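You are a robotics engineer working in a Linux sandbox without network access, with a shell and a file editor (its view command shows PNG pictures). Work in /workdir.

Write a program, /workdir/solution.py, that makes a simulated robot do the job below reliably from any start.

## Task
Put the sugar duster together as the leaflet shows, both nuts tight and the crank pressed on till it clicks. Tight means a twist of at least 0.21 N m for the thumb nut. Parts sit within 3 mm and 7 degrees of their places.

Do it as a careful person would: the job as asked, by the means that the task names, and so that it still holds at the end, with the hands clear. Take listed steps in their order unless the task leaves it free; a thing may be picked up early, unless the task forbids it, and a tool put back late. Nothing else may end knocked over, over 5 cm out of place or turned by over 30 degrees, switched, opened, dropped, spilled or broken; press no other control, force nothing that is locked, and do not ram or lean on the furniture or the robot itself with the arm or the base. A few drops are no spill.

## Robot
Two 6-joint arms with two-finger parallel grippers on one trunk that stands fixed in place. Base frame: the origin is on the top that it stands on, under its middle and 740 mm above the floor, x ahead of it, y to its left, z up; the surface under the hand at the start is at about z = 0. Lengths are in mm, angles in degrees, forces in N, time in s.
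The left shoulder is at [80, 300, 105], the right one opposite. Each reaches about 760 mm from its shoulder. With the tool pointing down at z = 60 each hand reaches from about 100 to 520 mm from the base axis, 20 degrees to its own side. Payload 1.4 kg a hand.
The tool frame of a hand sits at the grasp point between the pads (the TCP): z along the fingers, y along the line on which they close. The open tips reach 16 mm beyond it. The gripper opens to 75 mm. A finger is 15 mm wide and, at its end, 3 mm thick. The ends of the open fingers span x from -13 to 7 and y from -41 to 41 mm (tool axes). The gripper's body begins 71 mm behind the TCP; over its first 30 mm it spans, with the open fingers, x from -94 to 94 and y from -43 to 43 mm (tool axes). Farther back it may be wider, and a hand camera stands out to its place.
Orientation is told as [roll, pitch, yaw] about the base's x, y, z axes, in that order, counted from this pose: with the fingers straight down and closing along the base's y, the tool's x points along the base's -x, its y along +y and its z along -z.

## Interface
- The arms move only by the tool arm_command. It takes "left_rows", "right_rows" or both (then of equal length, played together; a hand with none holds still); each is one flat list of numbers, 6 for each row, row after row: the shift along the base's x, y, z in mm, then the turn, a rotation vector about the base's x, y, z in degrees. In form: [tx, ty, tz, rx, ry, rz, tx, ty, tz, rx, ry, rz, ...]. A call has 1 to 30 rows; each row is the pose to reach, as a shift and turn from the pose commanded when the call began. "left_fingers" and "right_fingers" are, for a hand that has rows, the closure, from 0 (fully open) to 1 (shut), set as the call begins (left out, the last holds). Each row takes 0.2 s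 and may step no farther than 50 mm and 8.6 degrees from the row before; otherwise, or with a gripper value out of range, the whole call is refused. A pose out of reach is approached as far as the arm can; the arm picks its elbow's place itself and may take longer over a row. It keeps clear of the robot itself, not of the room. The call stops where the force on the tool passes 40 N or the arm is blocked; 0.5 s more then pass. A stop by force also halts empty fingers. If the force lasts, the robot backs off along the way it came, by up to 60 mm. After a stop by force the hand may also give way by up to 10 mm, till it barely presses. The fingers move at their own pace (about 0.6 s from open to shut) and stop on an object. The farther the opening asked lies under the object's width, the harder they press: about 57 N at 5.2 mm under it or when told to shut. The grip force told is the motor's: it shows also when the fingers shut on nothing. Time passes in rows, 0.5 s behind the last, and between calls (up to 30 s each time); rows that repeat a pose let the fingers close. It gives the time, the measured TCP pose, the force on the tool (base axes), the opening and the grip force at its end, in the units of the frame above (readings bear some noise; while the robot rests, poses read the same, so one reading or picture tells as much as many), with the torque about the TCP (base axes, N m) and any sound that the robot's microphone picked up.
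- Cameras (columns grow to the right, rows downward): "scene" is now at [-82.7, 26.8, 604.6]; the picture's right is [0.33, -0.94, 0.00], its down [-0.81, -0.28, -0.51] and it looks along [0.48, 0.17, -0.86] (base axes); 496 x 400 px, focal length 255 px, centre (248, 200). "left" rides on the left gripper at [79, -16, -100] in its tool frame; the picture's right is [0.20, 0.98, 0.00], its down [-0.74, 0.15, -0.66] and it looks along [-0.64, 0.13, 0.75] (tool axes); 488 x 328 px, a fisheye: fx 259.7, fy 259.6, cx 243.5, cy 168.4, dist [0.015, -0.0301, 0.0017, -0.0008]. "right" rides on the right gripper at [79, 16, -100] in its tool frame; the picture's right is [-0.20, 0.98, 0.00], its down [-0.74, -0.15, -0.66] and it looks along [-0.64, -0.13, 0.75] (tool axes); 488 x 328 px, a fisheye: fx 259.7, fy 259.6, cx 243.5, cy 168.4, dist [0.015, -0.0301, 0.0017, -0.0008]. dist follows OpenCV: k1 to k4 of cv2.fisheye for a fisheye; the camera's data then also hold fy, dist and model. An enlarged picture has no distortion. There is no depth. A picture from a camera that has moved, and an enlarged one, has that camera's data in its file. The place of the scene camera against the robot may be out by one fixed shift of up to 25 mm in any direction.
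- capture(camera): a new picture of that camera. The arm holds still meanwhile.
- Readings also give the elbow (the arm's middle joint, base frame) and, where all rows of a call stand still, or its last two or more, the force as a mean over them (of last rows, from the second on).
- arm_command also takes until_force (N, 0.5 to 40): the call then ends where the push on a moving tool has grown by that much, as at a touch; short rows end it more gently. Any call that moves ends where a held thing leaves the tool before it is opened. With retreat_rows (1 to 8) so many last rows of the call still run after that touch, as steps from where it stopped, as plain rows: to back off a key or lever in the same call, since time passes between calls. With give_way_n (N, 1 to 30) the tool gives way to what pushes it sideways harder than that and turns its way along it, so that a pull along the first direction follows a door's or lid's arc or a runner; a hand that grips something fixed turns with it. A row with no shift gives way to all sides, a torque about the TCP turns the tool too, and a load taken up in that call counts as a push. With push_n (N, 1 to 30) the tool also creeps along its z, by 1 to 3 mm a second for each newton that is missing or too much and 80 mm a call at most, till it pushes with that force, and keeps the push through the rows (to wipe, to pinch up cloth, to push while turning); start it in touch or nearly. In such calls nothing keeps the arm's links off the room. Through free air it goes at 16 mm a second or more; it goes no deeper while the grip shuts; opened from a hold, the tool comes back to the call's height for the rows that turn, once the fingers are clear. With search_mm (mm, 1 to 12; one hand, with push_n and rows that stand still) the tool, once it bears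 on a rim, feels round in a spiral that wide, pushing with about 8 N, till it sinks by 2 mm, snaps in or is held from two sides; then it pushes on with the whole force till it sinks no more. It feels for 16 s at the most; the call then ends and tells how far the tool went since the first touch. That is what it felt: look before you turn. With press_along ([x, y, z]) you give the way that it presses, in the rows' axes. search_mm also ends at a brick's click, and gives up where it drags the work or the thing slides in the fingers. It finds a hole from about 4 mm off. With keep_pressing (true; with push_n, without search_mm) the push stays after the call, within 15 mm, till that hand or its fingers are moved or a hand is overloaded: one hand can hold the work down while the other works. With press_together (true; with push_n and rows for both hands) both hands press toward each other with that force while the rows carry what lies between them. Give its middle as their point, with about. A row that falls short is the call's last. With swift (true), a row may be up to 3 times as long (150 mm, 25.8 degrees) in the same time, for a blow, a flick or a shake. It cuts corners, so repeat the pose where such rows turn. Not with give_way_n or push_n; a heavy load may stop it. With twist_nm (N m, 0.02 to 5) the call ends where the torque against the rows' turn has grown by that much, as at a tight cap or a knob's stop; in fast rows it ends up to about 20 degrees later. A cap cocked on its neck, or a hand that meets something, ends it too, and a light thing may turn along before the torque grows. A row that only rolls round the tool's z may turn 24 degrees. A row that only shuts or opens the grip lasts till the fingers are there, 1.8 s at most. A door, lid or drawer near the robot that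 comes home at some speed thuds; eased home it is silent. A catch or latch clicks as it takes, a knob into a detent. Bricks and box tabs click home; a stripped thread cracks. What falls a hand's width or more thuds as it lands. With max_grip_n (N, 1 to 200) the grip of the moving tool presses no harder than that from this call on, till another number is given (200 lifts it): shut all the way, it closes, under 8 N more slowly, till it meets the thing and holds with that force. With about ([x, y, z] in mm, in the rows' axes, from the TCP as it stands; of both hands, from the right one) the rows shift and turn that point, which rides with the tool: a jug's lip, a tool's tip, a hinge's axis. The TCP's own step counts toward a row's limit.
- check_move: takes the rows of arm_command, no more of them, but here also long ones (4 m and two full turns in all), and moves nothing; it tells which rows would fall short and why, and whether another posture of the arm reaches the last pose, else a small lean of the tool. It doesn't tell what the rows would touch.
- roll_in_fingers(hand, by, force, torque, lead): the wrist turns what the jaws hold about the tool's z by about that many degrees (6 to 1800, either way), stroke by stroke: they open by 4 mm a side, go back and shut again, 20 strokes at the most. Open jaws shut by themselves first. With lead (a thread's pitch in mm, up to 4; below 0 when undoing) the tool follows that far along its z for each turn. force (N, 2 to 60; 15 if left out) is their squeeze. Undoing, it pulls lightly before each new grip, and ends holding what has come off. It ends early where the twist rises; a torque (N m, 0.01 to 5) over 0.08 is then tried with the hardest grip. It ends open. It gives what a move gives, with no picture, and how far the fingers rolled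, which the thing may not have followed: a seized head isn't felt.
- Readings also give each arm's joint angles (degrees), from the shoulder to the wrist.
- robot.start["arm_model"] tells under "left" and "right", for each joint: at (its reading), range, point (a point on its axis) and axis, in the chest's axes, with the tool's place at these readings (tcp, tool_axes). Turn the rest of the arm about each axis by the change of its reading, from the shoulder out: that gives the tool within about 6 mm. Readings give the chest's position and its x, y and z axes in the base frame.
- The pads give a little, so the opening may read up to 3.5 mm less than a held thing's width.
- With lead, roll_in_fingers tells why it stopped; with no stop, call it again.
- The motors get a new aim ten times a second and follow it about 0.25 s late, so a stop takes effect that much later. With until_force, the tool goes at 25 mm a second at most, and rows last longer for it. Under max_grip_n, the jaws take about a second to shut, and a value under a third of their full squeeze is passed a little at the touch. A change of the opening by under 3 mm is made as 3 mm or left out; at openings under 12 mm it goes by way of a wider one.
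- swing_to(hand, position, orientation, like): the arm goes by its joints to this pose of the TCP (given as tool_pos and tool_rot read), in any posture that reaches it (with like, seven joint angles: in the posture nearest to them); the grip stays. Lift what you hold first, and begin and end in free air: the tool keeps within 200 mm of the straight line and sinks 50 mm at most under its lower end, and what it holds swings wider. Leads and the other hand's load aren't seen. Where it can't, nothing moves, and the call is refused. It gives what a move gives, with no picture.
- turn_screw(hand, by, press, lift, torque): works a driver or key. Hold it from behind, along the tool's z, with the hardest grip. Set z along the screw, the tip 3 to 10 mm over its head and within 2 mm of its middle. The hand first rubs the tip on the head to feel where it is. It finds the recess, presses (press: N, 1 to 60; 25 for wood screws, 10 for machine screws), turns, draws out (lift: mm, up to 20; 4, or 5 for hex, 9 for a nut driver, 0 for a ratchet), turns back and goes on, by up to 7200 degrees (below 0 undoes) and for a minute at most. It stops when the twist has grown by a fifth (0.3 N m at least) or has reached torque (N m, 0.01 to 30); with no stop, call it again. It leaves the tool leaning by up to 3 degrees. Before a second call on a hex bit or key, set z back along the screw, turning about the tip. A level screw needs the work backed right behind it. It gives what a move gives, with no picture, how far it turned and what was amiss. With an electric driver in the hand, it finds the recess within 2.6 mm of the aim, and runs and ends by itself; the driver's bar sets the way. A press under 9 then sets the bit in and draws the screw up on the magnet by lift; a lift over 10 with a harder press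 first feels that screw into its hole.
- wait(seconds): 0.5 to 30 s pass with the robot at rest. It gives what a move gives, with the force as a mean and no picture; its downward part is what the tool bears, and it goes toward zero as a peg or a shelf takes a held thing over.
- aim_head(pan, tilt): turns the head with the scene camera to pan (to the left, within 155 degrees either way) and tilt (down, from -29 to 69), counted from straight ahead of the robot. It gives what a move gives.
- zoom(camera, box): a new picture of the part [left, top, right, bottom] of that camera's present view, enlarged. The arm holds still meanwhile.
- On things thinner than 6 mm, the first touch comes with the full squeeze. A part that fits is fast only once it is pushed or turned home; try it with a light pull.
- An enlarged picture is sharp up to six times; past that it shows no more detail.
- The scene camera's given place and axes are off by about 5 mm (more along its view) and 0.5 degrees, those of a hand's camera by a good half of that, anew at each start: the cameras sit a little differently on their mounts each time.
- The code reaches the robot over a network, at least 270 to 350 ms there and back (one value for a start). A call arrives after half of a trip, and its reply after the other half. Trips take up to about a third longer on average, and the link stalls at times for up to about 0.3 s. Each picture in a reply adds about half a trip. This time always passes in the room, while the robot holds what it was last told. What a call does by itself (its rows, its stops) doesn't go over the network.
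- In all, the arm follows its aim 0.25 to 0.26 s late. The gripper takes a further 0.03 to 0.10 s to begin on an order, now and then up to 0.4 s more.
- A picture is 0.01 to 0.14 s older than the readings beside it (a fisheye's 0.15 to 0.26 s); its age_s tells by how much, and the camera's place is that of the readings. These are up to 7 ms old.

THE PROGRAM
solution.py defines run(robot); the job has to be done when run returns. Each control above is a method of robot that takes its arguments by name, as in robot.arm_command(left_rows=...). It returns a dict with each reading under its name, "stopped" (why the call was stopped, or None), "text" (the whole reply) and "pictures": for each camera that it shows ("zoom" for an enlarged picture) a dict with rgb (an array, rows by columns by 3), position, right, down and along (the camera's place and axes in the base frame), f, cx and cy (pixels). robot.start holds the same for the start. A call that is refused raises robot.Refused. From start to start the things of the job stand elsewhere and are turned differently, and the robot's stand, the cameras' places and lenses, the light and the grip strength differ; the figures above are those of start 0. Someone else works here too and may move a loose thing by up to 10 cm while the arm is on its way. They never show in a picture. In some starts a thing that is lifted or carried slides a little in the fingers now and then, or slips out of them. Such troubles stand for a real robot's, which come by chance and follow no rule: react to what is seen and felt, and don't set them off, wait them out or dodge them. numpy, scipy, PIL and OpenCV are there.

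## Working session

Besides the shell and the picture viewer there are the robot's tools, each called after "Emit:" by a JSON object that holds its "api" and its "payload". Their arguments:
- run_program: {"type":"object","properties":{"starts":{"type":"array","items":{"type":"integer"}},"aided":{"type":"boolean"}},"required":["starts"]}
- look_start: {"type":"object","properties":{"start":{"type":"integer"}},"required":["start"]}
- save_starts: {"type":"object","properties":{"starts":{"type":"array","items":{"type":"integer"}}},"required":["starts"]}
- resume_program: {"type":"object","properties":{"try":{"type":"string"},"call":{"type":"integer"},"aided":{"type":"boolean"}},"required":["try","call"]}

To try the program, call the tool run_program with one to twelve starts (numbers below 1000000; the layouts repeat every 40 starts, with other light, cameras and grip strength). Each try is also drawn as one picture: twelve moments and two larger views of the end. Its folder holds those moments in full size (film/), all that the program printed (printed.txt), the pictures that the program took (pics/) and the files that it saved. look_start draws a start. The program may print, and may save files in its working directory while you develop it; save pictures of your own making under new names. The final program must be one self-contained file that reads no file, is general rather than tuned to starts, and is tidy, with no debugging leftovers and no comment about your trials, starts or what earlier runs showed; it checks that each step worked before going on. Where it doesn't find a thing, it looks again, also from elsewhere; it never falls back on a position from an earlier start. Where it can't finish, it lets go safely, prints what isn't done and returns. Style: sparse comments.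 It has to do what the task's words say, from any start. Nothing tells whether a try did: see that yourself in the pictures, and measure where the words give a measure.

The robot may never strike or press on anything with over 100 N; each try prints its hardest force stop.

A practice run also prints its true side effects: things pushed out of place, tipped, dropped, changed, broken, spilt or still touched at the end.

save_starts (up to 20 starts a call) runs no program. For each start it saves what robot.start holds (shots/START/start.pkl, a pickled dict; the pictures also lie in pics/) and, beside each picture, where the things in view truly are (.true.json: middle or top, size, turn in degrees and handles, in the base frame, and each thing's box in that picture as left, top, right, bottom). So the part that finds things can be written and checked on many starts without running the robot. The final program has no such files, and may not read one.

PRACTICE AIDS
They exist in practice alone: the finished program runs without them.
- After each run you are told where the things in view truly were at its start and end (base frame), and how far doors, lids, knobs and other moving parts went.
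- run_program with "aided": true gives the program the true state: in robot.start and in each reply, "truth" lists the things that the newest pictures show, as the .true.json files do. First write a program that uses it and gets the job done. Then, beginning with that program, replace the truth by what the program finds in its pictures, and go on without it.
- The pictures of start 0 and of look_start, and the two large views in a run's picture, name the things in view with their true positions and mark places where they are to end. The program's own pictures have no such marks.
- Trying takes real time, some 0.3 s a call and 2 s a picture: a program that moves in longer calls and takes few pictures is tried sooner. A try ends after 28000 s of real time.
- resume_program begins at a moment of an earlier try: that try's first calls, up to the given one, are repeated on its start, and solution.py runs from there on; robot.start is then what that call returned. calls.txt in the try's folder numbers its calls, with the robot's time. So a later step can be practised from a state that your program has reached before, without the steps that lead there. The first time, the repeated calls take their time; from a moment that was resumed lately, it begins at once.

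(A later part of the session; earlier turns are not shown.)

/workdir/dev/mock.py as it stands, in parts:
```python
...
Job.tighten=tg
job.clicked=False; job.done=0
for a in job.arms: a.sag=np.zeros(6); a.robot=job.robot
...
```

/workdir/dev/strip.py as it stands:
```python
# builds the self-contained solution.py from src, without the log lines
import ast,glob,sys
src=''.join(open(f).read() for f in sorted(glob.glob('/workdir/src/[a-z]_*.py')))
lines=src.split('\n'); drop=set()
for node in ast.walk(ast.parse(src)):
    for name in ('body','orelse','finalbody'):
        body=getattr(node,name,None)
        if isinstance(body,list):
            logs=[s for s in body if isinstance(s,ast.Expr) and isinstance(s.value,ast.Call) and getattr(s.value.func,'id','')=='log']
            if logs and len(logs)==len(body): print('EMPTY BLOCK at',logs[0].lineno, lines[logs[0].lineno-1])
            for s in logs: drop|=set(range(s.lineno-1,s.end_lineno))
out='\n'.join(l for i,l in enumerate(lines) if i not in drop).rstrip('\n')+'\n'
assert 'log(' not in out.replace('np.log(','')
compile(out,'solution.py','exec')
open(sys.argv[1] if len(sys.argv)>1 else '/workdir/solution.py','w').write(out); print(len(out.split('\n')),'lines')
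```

```bash
cd /workdir && cat src/j_job.py; cat dev/off.py
```

```text
# ---------------------------------------------------------------- the job

@dataclass
class Step:
    """A part's seat in the base's frame, and its gates: heights over the seat at which it has to meet another part."""
    kind: Kind
    x: float
    z: float
    gates: dict

    def clear(self):
        return max(self.gates) + 14


STEPS = [Step(RING, 0, 14, {24: BASE}), Step(PAN, 0, 23, {15: BASE}), Step(GRID, 0, 27, {20: PAN}),
         Step(COLUMN, -SPAN, 14, {30: BASE}), Step(COLUMN, SPAN, 14, {30: BASE}), Step(BRIDGE, 0, 119, {19: COLUMN}),
         Step(NUT, -SPAN, 129, {9: COLUMN}), Step(NUT, SPAN, 129, {9: COLUMN}),
         Step(COLLAR, 0, 113, {16: BRIDGE}), Step(TUBE, 0, 132, {11: COLLAR}), Step(CUP, 0, 138, {46: TUBE}),
         Step(PADDLE, 0, 142, {51: CUP}), Step(LID, 0, 187, {44: CUP, 6: CUP}),
         Step(BUSH, 0, 193, {38: PADDLE, 10: LID}), Step(CRANK, 0, 220, {11: BUSH})]
SEAT_HEIGHTS = {step.kind: step.z for step in STEPS}
SHAKES = ((1.2, 1.4), (1.8, 2), (2.8, 2.6))  # force and size
FEELERS = [(0, 0, 0)] * 2 + [(1.3, 0, .5), (-1.1, .8, -.5), (.4, -1.2, -.5), (.4, 1.2, .5), (-1.1, -.8, .5), (0, 0, -.8)]
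FIRST_TURN, CATCH = 60, 6  # a nut is started with this turn, this high over its seat
TIGHT, WRIST_FRICTION = .33, .09  # N m
WARY = 6  # small steps without resistance before a nut is run on freely
NUT_GRIP = Grip((0, 0, 4.5), 28)
DRAW = 46


class Job(Hands):
    def __init__(self, robot):
        super().__init__(robot)
        self.done, self.placing, self.clicked = 0, None, False

    def see_base(self, arm, view):
        """Corrects the assembly's pose by the base's own edges, since the parts on it have some play."""
        level = upright(*self.base.T[:3, 3], yaw_of(self.base.T))
        match = Fit(view, [(BASE.shape, pose())], level, spread(2, 2, 1, .25, .25, .5), self.covers(arm, [self.base])).best()
        log('  base %.2f/%d' % (match.share, match.count), logm(inv(level) @ match.T))
        if match.share > .55 and match.count > 50:
            self.move_assembly(match.T)
        return match.share > .65 and match.count > 50

    def fit_assembly(self, arm, view, T, cov):
        match = Fit(view, self.assembly(), T, cov, self.covers(arm, self.built)).best()
        log('  assembly %.2f/%d' % (match.share, match.count), logm(inv(T) @ match.T))
        if match.share > .35:
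            self.move_assembly(match.T)
        return match.share

    def see_assembly(self, arm, doubt):
        """Corrects the assembly's pose to what the hand camera sees from here."""
        view = arm.look(np.vstack([apply(self.base.T, corners(125, 75, 14)), self.built[-1].box()]), .05)
        level = upright(*self.base.T[:2, 3], 0, yaw_of(self.base.T))
        share = self.fit_assembly(arm, view, level, spread(doubt, doubt, 1.2, .25, .25, .4 * doubt))
        if share < .35 or not self.see_base(arm, view) and share < .45:
            raise Trouble('the base is not where it was seen')

    def see_part(self, arm, view, thing, doubt):
        """Corrects the pose of a part on the assembly, if it is there."""
        cov = spread(doubt, doubt, .2 + .3 * doubt, .3 * doubt, .3 * doubt, thing.kind.yaw_doubt(.3 * doubt))
        match = Fit(view, [(thing.kind.shape, pose())], thing.T, cov, self.covers(arm, [thing])).best()
        log('  %s %.2f/%d' % (thing.kind.name, match.share, match.count), logm(inv(thing.T) @ match.T))
        if match.found():
            thing.T = match.T
        return match

    def covered_socket(self):
        """The place along the base of a socket that has something lying on it."""
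        view, match = self.head_on_base()
        plate = np.median(view.tints(apply(match.T, np.vstack([square(h, 14) for h in (30, 60)]))), axis=0)
        for x in -SPAN, SPAN:
            rim = np.vstack([square(h, 44) for h in (10, 11, 12)]) + [x, 0, 0]
            share = np.mean(norm(view.tints(apply(match.T, rim)) - plate, axis=1) > .25)
            log('  socket', x, 'covered %.3f' % share, '%.2f/%d' % (match.share, match.count))
            if match.share > .6 and share > .025:
                return x

    def draw_base(self, x):
        """Takes the base by the socket at x and draws it that way, as straight as there is room for."""
        others, rim = [t for t in self.things() if t is not self.base], square(1, 6) * [125, 75, 1]
        ways = {angle: self.base.T[:3, :3] @ turn(2, angle)[:, 0] * np.sign(x) for angle in (0, 20, -20, 40, -40)}
        room = {angle: min(t.distance(apply(self.base.T, rim) + DRAW * way).min() for t in others)
                for angle, way in ways.items()}
        way = ways[max(ways, key=lambda angle: min(room[angle], 8) - abs(angle) / 20)]
        options = []
        for arm, azimuth, tilt in itertools.product(self.arms, range(0, 360, 90), TILTS):
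            G = Grip((x, 0, 28), 28).tool(azimuth, tilt)
            stance = [pose(shift) @ self.base.T @ G for shift in (0 * way, (0, 0, 42), DRAW * way)]
            options.append((stance_costs(arm, [stance], (28, 48), others)[0] + .12 * abs(tilt - 15), arm, G))
        cost, arm, G = min(options, key=lambda option: option[0])
        log('draw', arm.hand, cost, room, way)
        if np.isinf(cost):
            return
        self.travel(arm, arm.joints(raised(self.base.T, 42) @ G), opening=48)
        self.see_assembly(arm, 3)
        arm.slide(raised(self.base.T, 5) @ G, 5)
        arm.approach(inv(G), self.base.T, [.3, .3, .3, .4, .4, .5], 2)
        arm.grip(0, max_grip_n=200)
        start, drawn, force = arm.tool(), 0, 3
        while 22 < arm.opening < 29 and drawn < DRAW - 3 and force < 16:
            T = pose(way * min(drawn + 8, DRAW)) @ start
            arm.send([arm.aim_for(arm.joints(T)) + arm.lead(T[:3, 3], force, way)] * 3)
            before, drawn = drawn, way @ (arm.tool() @ pose(TIP) - start @ pose(TIP))[:3, 3]
            force += drawn < before + 3
            log('  drawn %.1f' % drawn, force, logm(inv(T) @ arm.tool()), arm.force, arm.opening)
        arm.relax(48)
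        self.move_assembly(pose(way * drawn) @ self.base.T)
        arm.slide(raised(arm.tool(), 40), 5)
        self.see_assembly(arm, 6)

    def uncover(self):
        """Draws the base out from under what lies on one of its sockets."""
        for _ in range(2):
            x = self.covered_socket()
            if not x:
                return
            self.draw_base(-x)

    def bearers(self, step, gate):
        things = [t for t in self.built if t.kind is step.gates[gate]]
        if step.kind is NUT:
            return [min(things, key=lambda t: norm(t.T[:3, 3] - apply(self.base.T, [step.x, 0, 0])))]
        return [t for t in things if t is not self.base]

    def seat(self, step, gate=None):
        """Where the part is to end, going by the parts that it meets at the gate."""
        seat, bearers = self.base.T @ pose((step.x, 0, step.z)), self.bearers(step, gate or min(step.gates))
        if bearers:
            tops = np.array([apply(inv(seat) @ t.T, [0, 0, t.kind.height]) for t in bearers])
            yaw = wrap(np.degrees(np.arctan2(*(tops[1] - tops[0])[1::-1])), 180) if len(tops) == 2 else 0
            seat = seat @ upright(*tops.mean(0)[:2], 0, yaw)
        return seat

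    def sight_seat(self, step, gate, wide):
        load, arm = self.load, self.load.plan.arm
        load.thing.T = arm.tool() @ load.T
        if wide:
            self.see_assembly(arm, 3)
        mouth = Thing(step.kind, raised(self.seat(step, gate), gate - 15))
        view = arm.look(np.r_[load.thing.box(3), mouth.box(3 + 8 * (step.kind is COLUMN))], .03)
        self.see_load(1, view)
        if step.kind is COLUMN:
            self.see_base(arm, view)
        together = step.kind is BRIDGE and self.fit_assembly(arm, view, self.base.T, spread(1.5, 1.5, 1.2, .3, .3, .5)) > .35
        for thing in self.bearers(step, gate):
            if not self.see_part(arm, view, thing, .4 if together else 1).found():
                match = self.see_part(arm, view, thing, 2.5)
                if match.share < .35 and match.count > 100:
                    raise Trouble(f'the {thing.kind.name} is not where it was put')

    def height(self, goal):
        return -self.load.plan.arm.miss(self.load.T, goal)[2]

    def push(self, goal, force, shake=0):
        """Bears down on the load where it is."""
        arm = self.load.plan.arm
        way = np.sign(arm.rates(goal[:3, 3])[2]) * [0, -1, -1, 0, 0, 0]
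        aim = arm.aim_for(arm.joints(raised(goal, self.height(goal)) @ inv(self.load.T)), way)
        arm.shake(aim + arm.lead(goal[:3, 3], force), shake)

    def sink(self, goal, aim, enough):
        """Lowers the load along the goal's axis toward the aim, shaking it where it sticks. Tells if it gets low enough."""
        arm, lowest, stalls = self.load.plan.arm, self.height(goal), 0
        while True:
            start = self.height(goal)
            stage = aim if start - aim < 11 else start - 8
            arm.slide(raised(goal, stage) @ inv(self.load.T), 3, learn=False)
            reached = self.height(goal)
            log('  sink to', enough, 'at %.2f' % reached, arm.miss(self.load.T, goal), arm.force)
            if stage == aim and reached < enough:
                return True
            if reached < lowest - 3:
                lowest, stalls = reached, 0
            if stage == aim or reached > start - 3:
                if stalls == len(SHAKES):
                    return False
                self.push(goal, *SHAKES[stalls])
                log('  pushed', SHAKES[stalls], arm.miss(self.load.T, goal), arm.force)
                stalls += 1

    def bed(self, goal):
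        """Sinks the load onto its seat, and looks whether it has got there and not just slid in the fingers."""
        for _ in range(2):
            if not self.sink(goal, -4, 2.5):
                break
            with suppress(Trouble):
                self.see_load()
            if self.height(goal) < 3.5:
                return True
        return False

    def cross(self, goal, gate, next_gate):
        """One try at the gate, and on down to just over the next one or to the seat."""
        load, arm, kind = self.load, self.load.plan.arm, self.load.thing.kind
        inside, yaw = gate - (1.8 if kind is NUT else 3.5), 1.7 if kind is BRIDGE else .5 if kind.symmetry else .1
        miss = arm.line_up(load.T, raised(goal, gate - .7), [1, 1, .25, .4, .4, yaw])
        if norm(miss[:2]) > 4 or norm(miss[3:] * [1, 1, yaw]) > 4:
            raise Trouble(f'the arm cannot line the {kind.name} up')
        arm.dip(load.T, raised(goal, gate - 5))
        log('  dip', arm.miss(load.T, raised(goal, gate)), arm.force)
        if self.height(goal) > inside and not self.sink(goal, gate - 6, inside):
            return False
        if next_gate:
            return self.sink(goal, next_gate + 9, next_gate + 14)
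        return kind in (NUT, CRANK) or self.bed(goal)

    def enter(self, step):
        """Brings the load over its seat and through the gates, feeling a little to the sides where it fails."""
        load, arm, gates = self.load, self.load.plan.arm, list(step.gates)
        yaw = yaw_of(inv(self.seat(step)) @ load.plan.seat)
        self.travel(arm, arm.joints(raised(load.plan.seat, step.clear() + 2) @ inv(load.T)))
        self.sight_seat(step, gates[0], True)
        for gate, next_gate in itertools.zip_longest(gates, gates[1:]):
            for attempt, (x, y, twist) in enumerate(FEELERS):
                arm.slide(raised(spun(self.seat(step, gate), yaw), gate + 11) @ inv(load.T), 4)
                self.sight_seat(step, gate, attempt > 0 and step.kind in (RING, PAN))
                goal = self.seat(step, gate) @ upright(x, y, 0, yaw + twist)
                if self.cross(goal, gate, next_gate):
                    break
                arm.slide(raised(goal, max(self.height(goal), gate - 4) + 10) @ inv(load.T), 3, learn=False)
            else:
                raise Trouble(f'the {step.kind.name} does not go in')
        return goal

    def arc(self, arm, nut, G):
        """The widest range of turns round the nut that the hand can make."""
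        angles, others = np.arange(-180, 360, 6), [t for t in self.things() if t is not nut]
        joints = [[arm.joints(raised(spun(nut.T, a), h) @ G, exact=False) for h in (-7, 22)] for a in angles]
        free = np.array([all(arm.leeway(q) > 7 and own_gap(arm, q, 42) > 12 for q in qs) for qs in joints])
        if free.any():
            free[free] = clearances([hand_balls(arm, spun(nut.T, a) @ G, 40) for a in angles[free]], others).min(1) > 8
        runs = [list(run) for ok, run in itertools.groupby(range(len(angles)), free.__getitem__) if ok]
        return angles[max(runs, key=len, default=[0])]

    def stroke(self, arm, T, G, start, end, force=0, pace=7, **options):
        n = 1 + int(abs(end - start) / pace)
        path = [arm.joints(spun(T, a) @ G) + arm.lead(T[:3, 3], force) for a in np.linspace(start, end, n + 1)[1:]]
        arm.follow(path, learn=False, **options)

    def drive(self, arm, T, G, angle, last, wary):
        """One stroke with the nut in the fingers, in small steps while wary. Gives the last twist and wariness."""
        twist = 0
        while angle > last and twist < TIGHT:
            if wary:
                self.stroke(arm, T, G, angle, angle - 3, hold=2)
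                angle, twist = angle - 3, arm.torque[2] - WRIST_FRICTION
                wary = WARY if twist > .1 else wary - 1
                log('  a %.0f' % angle, arm.miss(inv(G), spun(T, angle)), arm.torque, arm.opening, arm.reply['time_s'])
                continue
            try:
                self.stroke(arm, T, G, angle, last, twist_nm=.12)
                angle = last
            except Trouble:
                if 'torque' not in arm.stop:
                    raise
                reached = last + (yaw_of(inv(spun(T, last - 20)) @ arm.tool() @ inv(G)) % 360 - 20)
                angle, wary = min(angle, reached), WARY
        return twist, wary

    def tighten(self, nut):
        """Runs the nut down, stroke by stroke, till the twist has risen far enough."""
        options = [(arm, NUT_GRIP.tool(0, tilt)) for arm in self.arms for tilt in TILTS]
        arcs = [self.arc(arm, nut, G) for arm, G in options]
        best = np.argmax([len(arc) - 4 * parked(arm) for arc, (arm, _) in zip(arcs, options)])
        (arm, G), first, last = options[best], arcs[best][-1], arcs[best][0]
        log('tighten', arm.hand, lean_of(G @ pose(R=DOWN)), first, last)
        if first - last < 30:
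            raise Trouble('no hand can turn the nut')
        yaw, wary = yaw_of(nut.T), 0
        self.travel(arm, arm.joints(raised(spun(nut.T, first), 22) @ G), opening=42)
        for count in range(3600 // (first - last)):
            if count % 5 == 0:
                if not self.spot(arm, arm.look(nut.box(8)), nut, 2.5):
                    raise Trouble('the nut is not where it was seen')
                nut.T = upright(*nut.T[:3, 3], yaw)
                arm.slide(spun(nut.T, first) @ G, 4, learn=count == 0)
            arm.grip(0, max_grip_n=200)
            if not 22 < arm.opening < 29:
                raise Trouble('the nut was not caught')
            twist, wary = self.drive(arm, nut.T, G, first, last, wary)
            log('  stroke', count, arm.miss(inv(G), spun(nut.T, last)), arm.torque, arm.opening, arm.reply['time_s'])
            arm.relax(40)
            if twist >= TIGHT:
                return arm.slide(raised(arm.tool(), 22), 5, learn=False)
            nut.T = raised(nut.T, (last - first) / 360 * (not wary))
            self.stroke(arm, nut.T, G, last, first)
        raise Trouble('the nut does not get tight')

    def press(self, goal):
        """Presses the crank on, harder and harder, till it clicks."""
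        load, arm = self.load, self.load.plan.arm
        for force in range(8, 34, 3):
            self.push(goal, force)
            log('  press', force, arm.miss(load.T, goal), arm.force, arm.opening)
            self.clicked = 'snap' in arm.reply['text'] or 'click' in arm.reply['text']
            if self.clicked:
                break
        arm.send([arm.aim_for(arm.q)] * 3)

    def hopper_errors(self, lid, crank):
        """How far the lid is off the base's axis and the crank off its line, as both hands see it from above."""
        offsets = []
        for arm in self.arms:
            if self.stand_over(arm, apply(self.base.T, [0, 0, 90])):
                self.see_assembly(arm, 2)
                for thing in lid, crank:
                    T = inv(self.base.T) @ thing.T
                    thing.T = self.base.T @ upright(*T[:2, 3], SEAT_HEIGHTS[thing.kind], yaw_of(T))
                self.see_part(arm, arm.look(crank.box(5)), crank, 3)
                if self.see_part(arm, arm.look(lid.box(12)), lid, 2).found():
                    offsets.append(apply(inv(self.base.T) @ lid.T, [0, 0, 16]) * [1, 1, 0])
        log('  OFFSETS', *offsets, wrap(yaw_of(inv(self.base.T) @ crank.T), 180))
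        if not offsets:
            raise Trouble('the lid is not where it was seen')
        return np.mean(offsets, axis=0), wrap(yaw_of(inv(self.base.T) @ crank.T), 180)

    def shift_hopper(self, lid, crank, plan, shift, twist):
        """Takes the crank's hub, turns it by the twist and pushes it sideways till the lid has made the shift."""
        arm, push = plan.arm, np.zeros(3)
        self.hover(crank, plan)
        self.close_in(crank, plan)
        if not self.see_part(arm, arm.look(lid.box(8)), lid, 2).found():
            raise Trouble('the lid is not where it was seen')
        goal, hub = lid.T[:3, 3] + shift, arm.tool() @ inv(plan.tool)
        hub = upright(*crank.T[:2, 3], hub[2, 3] + 1, yaw_of(hub) + twist)
        arm.grip(0, max_grip_n=200)
        self.stroke(arm, hub, plan.tool, -twist, 0, pace=3)
        aim, crank.T = arm.aim_for(arm.joints(pose(shift) @ hub @ plan.tool)), spun(crank.T, twist)
        for _ in range(12):
            if not self.see_part(arm, arm.look(lid.box(8)), lid, 1.5).found():
                break
            miss = (goal - lid.T[:3, 3]) * [1, 1, 0]
            log('  centre', miss, push, arm.miss(inv(plan.tool), pose(shift) @ hub))
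            if norm(miss) < .6 or norm(push) > 4:
                break
            push += .3 * miss / max(1, norm(miss) / 2)
            arm.shake(aim + arm.lead(hub[:3, 3], 1, push), 1)
        self.let_go(crank, plan)

    def centre_hopper(self):
        """Takes up the play of the stacked parts, so that they stand over the middle of the base."""
        lid, crank = (next(t for t in self.built if t.kind is kind) for kind in (LID, CRANK))
        offset, twist = self.hopper_errors(lid, crank)
        for rounds in range(4):
            if norm(offset) < 1.4 + .2 * rounds and abs(twist) < 4:
                return
            crank.T = self.base.T @ upright(*offset[:2], SEAT_HEIGHTS[CRANK], yaw_of(inv(self.base.T) @ crank.T))
            for turn_by in np.clip(-twist, -25, 25), 0:
                plan = self.plan(crank, Target([crank.T], [pose(), upright(0, 0, 0, turn_by)]), self.arms)
                if plan:
                    self.shift_hopper(lid, crank, plan, -self.base.T[:3, :3] @ offset, turn_by)
                    offset, twist = self.hopper_errors(lid, crank)
                    break
        if norm(offset) > 2.5:
            raise Trouble('the hopper does not stand over the middle of the base')

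    def target(self, step):
        seats = [spun(self.seat(step), a) for a in (turns(step.kind) if step.kind is not CRANK else (0, 180))]
        passes = [pose(), pose((0, 0, step.clear()))]
        return Target(seats, passes + [upright(0, 0, CATCH, -FIRST_TURN - 5)] * (step.kind is NUT))

    def see_stuck(self, arm, thing, step):
        """Looks for a part that may stand askew somewhere on its way into the seat."""
        top = max(step.gates)
        view = arm.look(np.r_[thing.box(12), thing.box(12) + [0, 0, top]])
        cov = spread(5, 5, top / 2.5, 7, 7, thing.kind.yaw_doubt(3))
        match = Fit(view, [(thing.kind.shape, pose())], raised(thing.T, top / 2), cov, self.covers(arm, [thing])).best(.7, 8)
        log('  stuck %.2f/%d' % (match.share, match.count), logm(inv(thing.T) @ match.T))
        if match.found(.6):
            thing.T = match.T
        return match.found(.6)

    def sits(self, thing, step, height, slack):
        """Looks whether the part sits at its place, a second time from above if it does not seem to."""
        seat, busy = pose((step.x, 0, step.z + height)), [arm for arm in self.arms if not parked(arm)]
        for i, arm in enumerate(busy + self.nearest_first(thing.T[:3, 3])[:1]):
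            if i < len(busy) or self.stand_over(arm, thing.T[:3, 3] * [1, 1, .6]):
                self.see_assembly(arm, 2)
                found = self.see_part(arm, arm.look(thing.box(8)), thing, 3).found() or self.see_stuck(arm, thing, step)
                off = inv(self.base.T @ seat) @ thing.T
                log('  PLACED', logm(off))
                if found and off[2, 3] < slack and norm(off[:2, 3]) < 7 and lean_of(off) < 3:
                    thing.T = self.base.T @ seat @ upright(*off[:2, 3], 0, yaw_of(off))
                    return True
        return False

    def place(self, step):
        kind, seat, rest = step.kind, self.seat(step), CATCH * (step.kind is NUT)
        if self.built[-1] is self.placing:
            return
        thing = min((t for t in self.loose if t.kind is kind), key=lambda t: norm((t.T - seat)[:3, 3]), default=None)
        if not thing:
            self.placing = Thing(kind, raised(seat, rest))
            if not self.sits(self.placing, step, rest, 2):
                raise Trouble(f'the {kind.name} was not found')
            return self.built.append(self.placing)
        self.fetch(thing, self.target(step))
        load, goal = self.load, self.enter(step)
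        if kind is NUT:
            self.stroke(load.plan.arm, raised(goal, rest), inv(load.T), 0, -FIRST_TURN, force=3)
        if kind is CRANK:
            self.press(goal)
        thing.T, self.load, self.placing = raised(goal, rest), None, thing
        self.built.append(thing)
        self.let_go(thing, load.plan)

    def fit(self, step):
        """Puts a part in its place, anew if it does not sit there."""
        nut = step.kind is NUT
        for _ in range(3):
            self.placing = None
            self.attempt(self.place, step)
            if self.attempt(self.sits, self.placing, step, CATCH * nut, 4 if nut else 2) or self.clicked:
                break
            log('TROUBLE', 'does not sit', step.kind.name)
            self.loose.append(self.built.pop())
        else:
            raise Trouble(f'the {step.kind.name} does not sit in its place')
        if nut:
            self.attempt(self.tighten, self.placing)
            if not self.attempt(self.sits, self.placing, step, 0, 2.5):
                raise Trouble('the thumb nut is tight before it is down')

    def back_off(self, arm):
        """Lifts the hand straight out of where it is, as far as the arm reaches."""
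        T = arm.tool()
        least = min(own_gap(arm, arm.q, arm.opening) - 1, MARGIN)
        heights = [h for h in range(10, 70, 10) for q in [arm.joints(raised(T, h))]
                   if arm.leeway(q) > 3 and own_gap(arm, q, arm.opening) > least]
        if heights and not parked(arm) and 'reach' not in arm.stop:
            arm.slide(raised(T, heights[-1]), 5, learn=False)

    def free_hands(self):
        if self.load and not self.load.held():
            self.last.T, self.load = self.load.plan.arm.tool() @ self.load.T, None
        for arm in self.arms:
            if not self.load and arm.reply[arm.hand + '_grasp_force'] > 3:
                arm.relax(min(arm.opening + 9, 75))
            self.back_off(arm)
        if self.load:
            with suppress(Trouble):
                self.see_load(2)
            self.set_aside()

    def recover(self):
        """Empties and clears the hands, and brings what is known of the table up to date."""
        self.tries += 1
        if self.trying is not None:
            self.failed.append(self.trying)
        self.trying = None
        self.free_hands()
        self.follow_base()
        top, step = self.built[-1], STEPS[len(self.built) - 2]
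        if top.kind not in (BASE, NUT) and top is not self.placing and not self.sits(top, step, 0, 3):
            self.loose.append(self.built.pop())
            raise Setback
        if self.missing():
            self.look_again((self.last or self.base).T[:3, 3])

    def attempt(self, action, *arguments):
        for tries in itertools.count():
            try:
                if tries:
                    self.recover()
                return action(*arguments)
            except (Trouble, self.robot.Refused) as trouble:
                log('TROUBLE', trouble, max(a.reply['time_s'] for a in self.arms))
                if tries == 5:
                    raise
                print(f'Trying again, as {trouble}.')

    def assemble(self):
        if len(self.built) == 1:
            self.attempt(self.uncover)
            log('DONE', 'uncover')
        for _ in range(len(STEPS) + 8):
            self.done = len(self.built) - 1
            if self.done == len(STEPS):
                return self.attempt(self.centre_hopper)
            with suppress(Setback):
                self.fit(STEPS[self.done])
                log('DONE', STEPS[self.done].kind.name)
            self.trying, self.failed, self.margin = None, [], MARGIN
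        raise Trouble('parts keep coming out of their places')

    def leave(self):
        """Puts down what is held and takes the hands clear."""
        for _ in range(3):
            try:
                if self.load or self.done < len(STEPS):
                    self.free_hands()
                return self.park_idle()
            except (Trouble, self.robot.Refused) as trouble:
                print(f'While clearing the hands: {trouble}.')


def run(robot):
    job = Job(robot)
    try:
        job.survey()
        job.assemble()
        print('The sugar duster is put together.')
    except (Trouble, robot.Refused) as trouble:
        undone = [step.kind.name for step in STEPS[job.done:]] or ['centring the hopper']
        print(f'Stopped, as {trouble}. Not done: {", ".join(undone)}.')
    job.leave()
import sys,os,glob,pickle,time
os.makedirs('/tmp/off',exist_ok=True); os.chdir('/tmp/off')
exec(compile(open('/workdir/dev/lib.py').read(),'lib','exec')); exec(compile(open('/workdir/dev/drv.py').read(),'drv','exec'))
def log(*a): print(*a)
def state(run,k=0):
    fs=sorted(glob.glob('/workdir/runs/%s/ck_*.pkl'%run),key=lambda f:float(f.split('ck_')[1][:-4]))
    job=_rich(pickle.load(open(fs[k],'rb')),{}); job.views=[]; return job
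def tilt_of(G): return np.degrees(np.arcsin(np.clip(-G[2,0],-1,1)))
def told(p): return p and '%s t%.0f o%.0f c%.1f'%(p.arm.hand[0],tilt_of(p.tool),p.opening,p.cost)
def why(job,thing,Ts,arm,opening,heights):
    kind=thing.kind; others=[t for t in job.things() if t is not thing]; grip=kind.grips[0]; out=[]
    for tilt in sorted(TILTS):
        best=(-99,'far')
        for T in Ts:
          for az in grip.azimuths:
            G=grip.tool(az,tilt); qs=[arm.joints(raised(T@G,h)) for h in heights]
            if min(arm.leeway(q) for q in qs)>3:
                g=clearances([np.vstack([balls(arm,q,opening) for q in qs]+[balls(arm,qs[0],grip.width)])],others)[0]
                best=max(best,(g.min(),(['table']+[t.kind.name for t in others])[g.argmin()]))
        if best[1]!='far': out.append('%d:%.1f %s'%(tilt,*best))
    print(kind.name,arm.hand,'; '.join(out))
import json
from PIL import Image
def pic(path):
    d=json.load(open(path.replace('.png','.json'))); d['rgb']=np.array(Image.open(path).convert('RGB')); return d
def head(job,path):
    p=pic(path); return View(p,pose(job.head_shift+p['position'],axes(p['right'],p['down'],p['along'])))
def scatter(panels,out='/workdir/m1.png',cols=3,S=360):
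    ims=[]
    for x,y,c,label in panels:
        im=np.full((S,S,3),255,np.uint8); x,y=np.array(x,float),np.array(y,float); c=np.zeros(len(x)) if c is None else (np.array(c,float)-min(c))/(np.ptp(c)+1e-9)
        for a,b,k in zip(x,y,c): cv2.circle(im,(int(20+(S-30)*(a-x.min())/np.ptp(x)),int(S-25-(S-45)*(b-y.min())/np.ptp(y))),2,(int(255*k),0,int(255*(1-k))),-1)
        cv2.putText(im,'%s x %.1f..%.1f y %.1f..%.1f'%(label,x.min(),x.max(),y.min(),y.max()),(2,12),0,.36,(0,0,0),1); cv2.rectangle(im,(0,0),(S-1,S-1),(0,0,0)); ims.append(im)
    while len(ims)%cols: ims.append(ims[0]*0)
    Image.fromarray(np.vstack([np.hstack(ims[i:i+cols]) for i in range(0,len(ims),cols)])).save(out)
def fits(run):
    f=open('/workdir/runs/%s/fits.pk'%run,'rb'); L=[]
    while True:
        try: l=pickle.load(f)
        except Exception: break
        if l['pic']['rgb'] is not None: L.append(l)
    return L
def view(l): return View(dict(l['pic'],rgb=cv2.imdecode(l['pic']['rgb'],1)),l['cam'])
```

```bash
cd /workdir && sed -i 's/^job.clicked=False; job.done=0/job.clicked=False; job.done=0; job.margin=MARGIN/' dev/mock.py && (timeout 250 python3 dev/mock.py 040_start11 2>&1 | tail -20); python3 dev/strip.py; python3 -m pyflakes solution.py 2>&1 | head
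```

```text
DONE bridge
thumb nut left cost 8.5 tilt 15 46 399.89999999999924
DONE thumb nut
thumb nut left cost 8.4 tilt 15 46 684.6999999999958
DONE thumb nut
spout collar left cost 5.2 tilt 15 74 779.6999999999949
DONE spout collar
hopper tube left cost 3.8 tilt 31 66 818.5999999999946
DONE hopper tube
sieve cup left cost 14.3 tilt 43 72 856.7999999999943
DONE sieve cup
paddle left cost 3.6 tilt 35 26 906.6999999999937
DONE paddle
lid left cost 8.6 tilt 31 72 954.0999999999933
DONE lid
bush left cost 9.0 tilt 35 42 1006.699999999993
DONE bush
crank left cost 5.9 tilt 39 40 1056.899999999994
DONE crank
sends 420
EMPTY BLOCK at 1301             log('  fallen?', f.thing.kind.name, f.thing.middle(), lean_of(f.thing.T), '%.2f/%d' % (f.share, f.count), self.fits_in(f.thing))
python3.13: No module named pyflakes
Traceback (most recent call last):
  File "/workdir/dev/strip.py", line 14, in <module>
    compile(out,'solution.py','exec')
    ~~~~~~~^^^^^^^^^^^^^^^^^^^^^^^^^^
  File "solution.py", line 1296
    """What may be missing parts that lie or lean in the views, on the table or on the assembly, the likeliest first."""
    ^^^^^^
IndentationError: expected an indented block after 'for' statement on line 1295
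```

```bash
cd /workdir && python3 dev/strip.py /tmp/final.py && sed -n 1,580p /tmp/final.py
```

```text
EMPTY BLOCK at 1301             log('  fallen?', f.thing.kind.name, f.thing.middle(), lean_of(f.thing.T), '%.2f/%d' % (f.share, f.count), self.fits_in(f.thing))Traceback (most recent call last):
  File "/workdir/dev/strip.py", line 14, in <module>
    compile(out,'solution.py','exec')
    ~~~~~~~^^^^^^^^^^^^^^^^^^^^^^^^^^
  File "solution.py", line 1296
    """What may be missing parts that lie or lean in the views, on the table or on the assembly, the likeliest first."""
    ^^^^^^
IndentationError: expected an indented block after 'for' statement on line 1295
```

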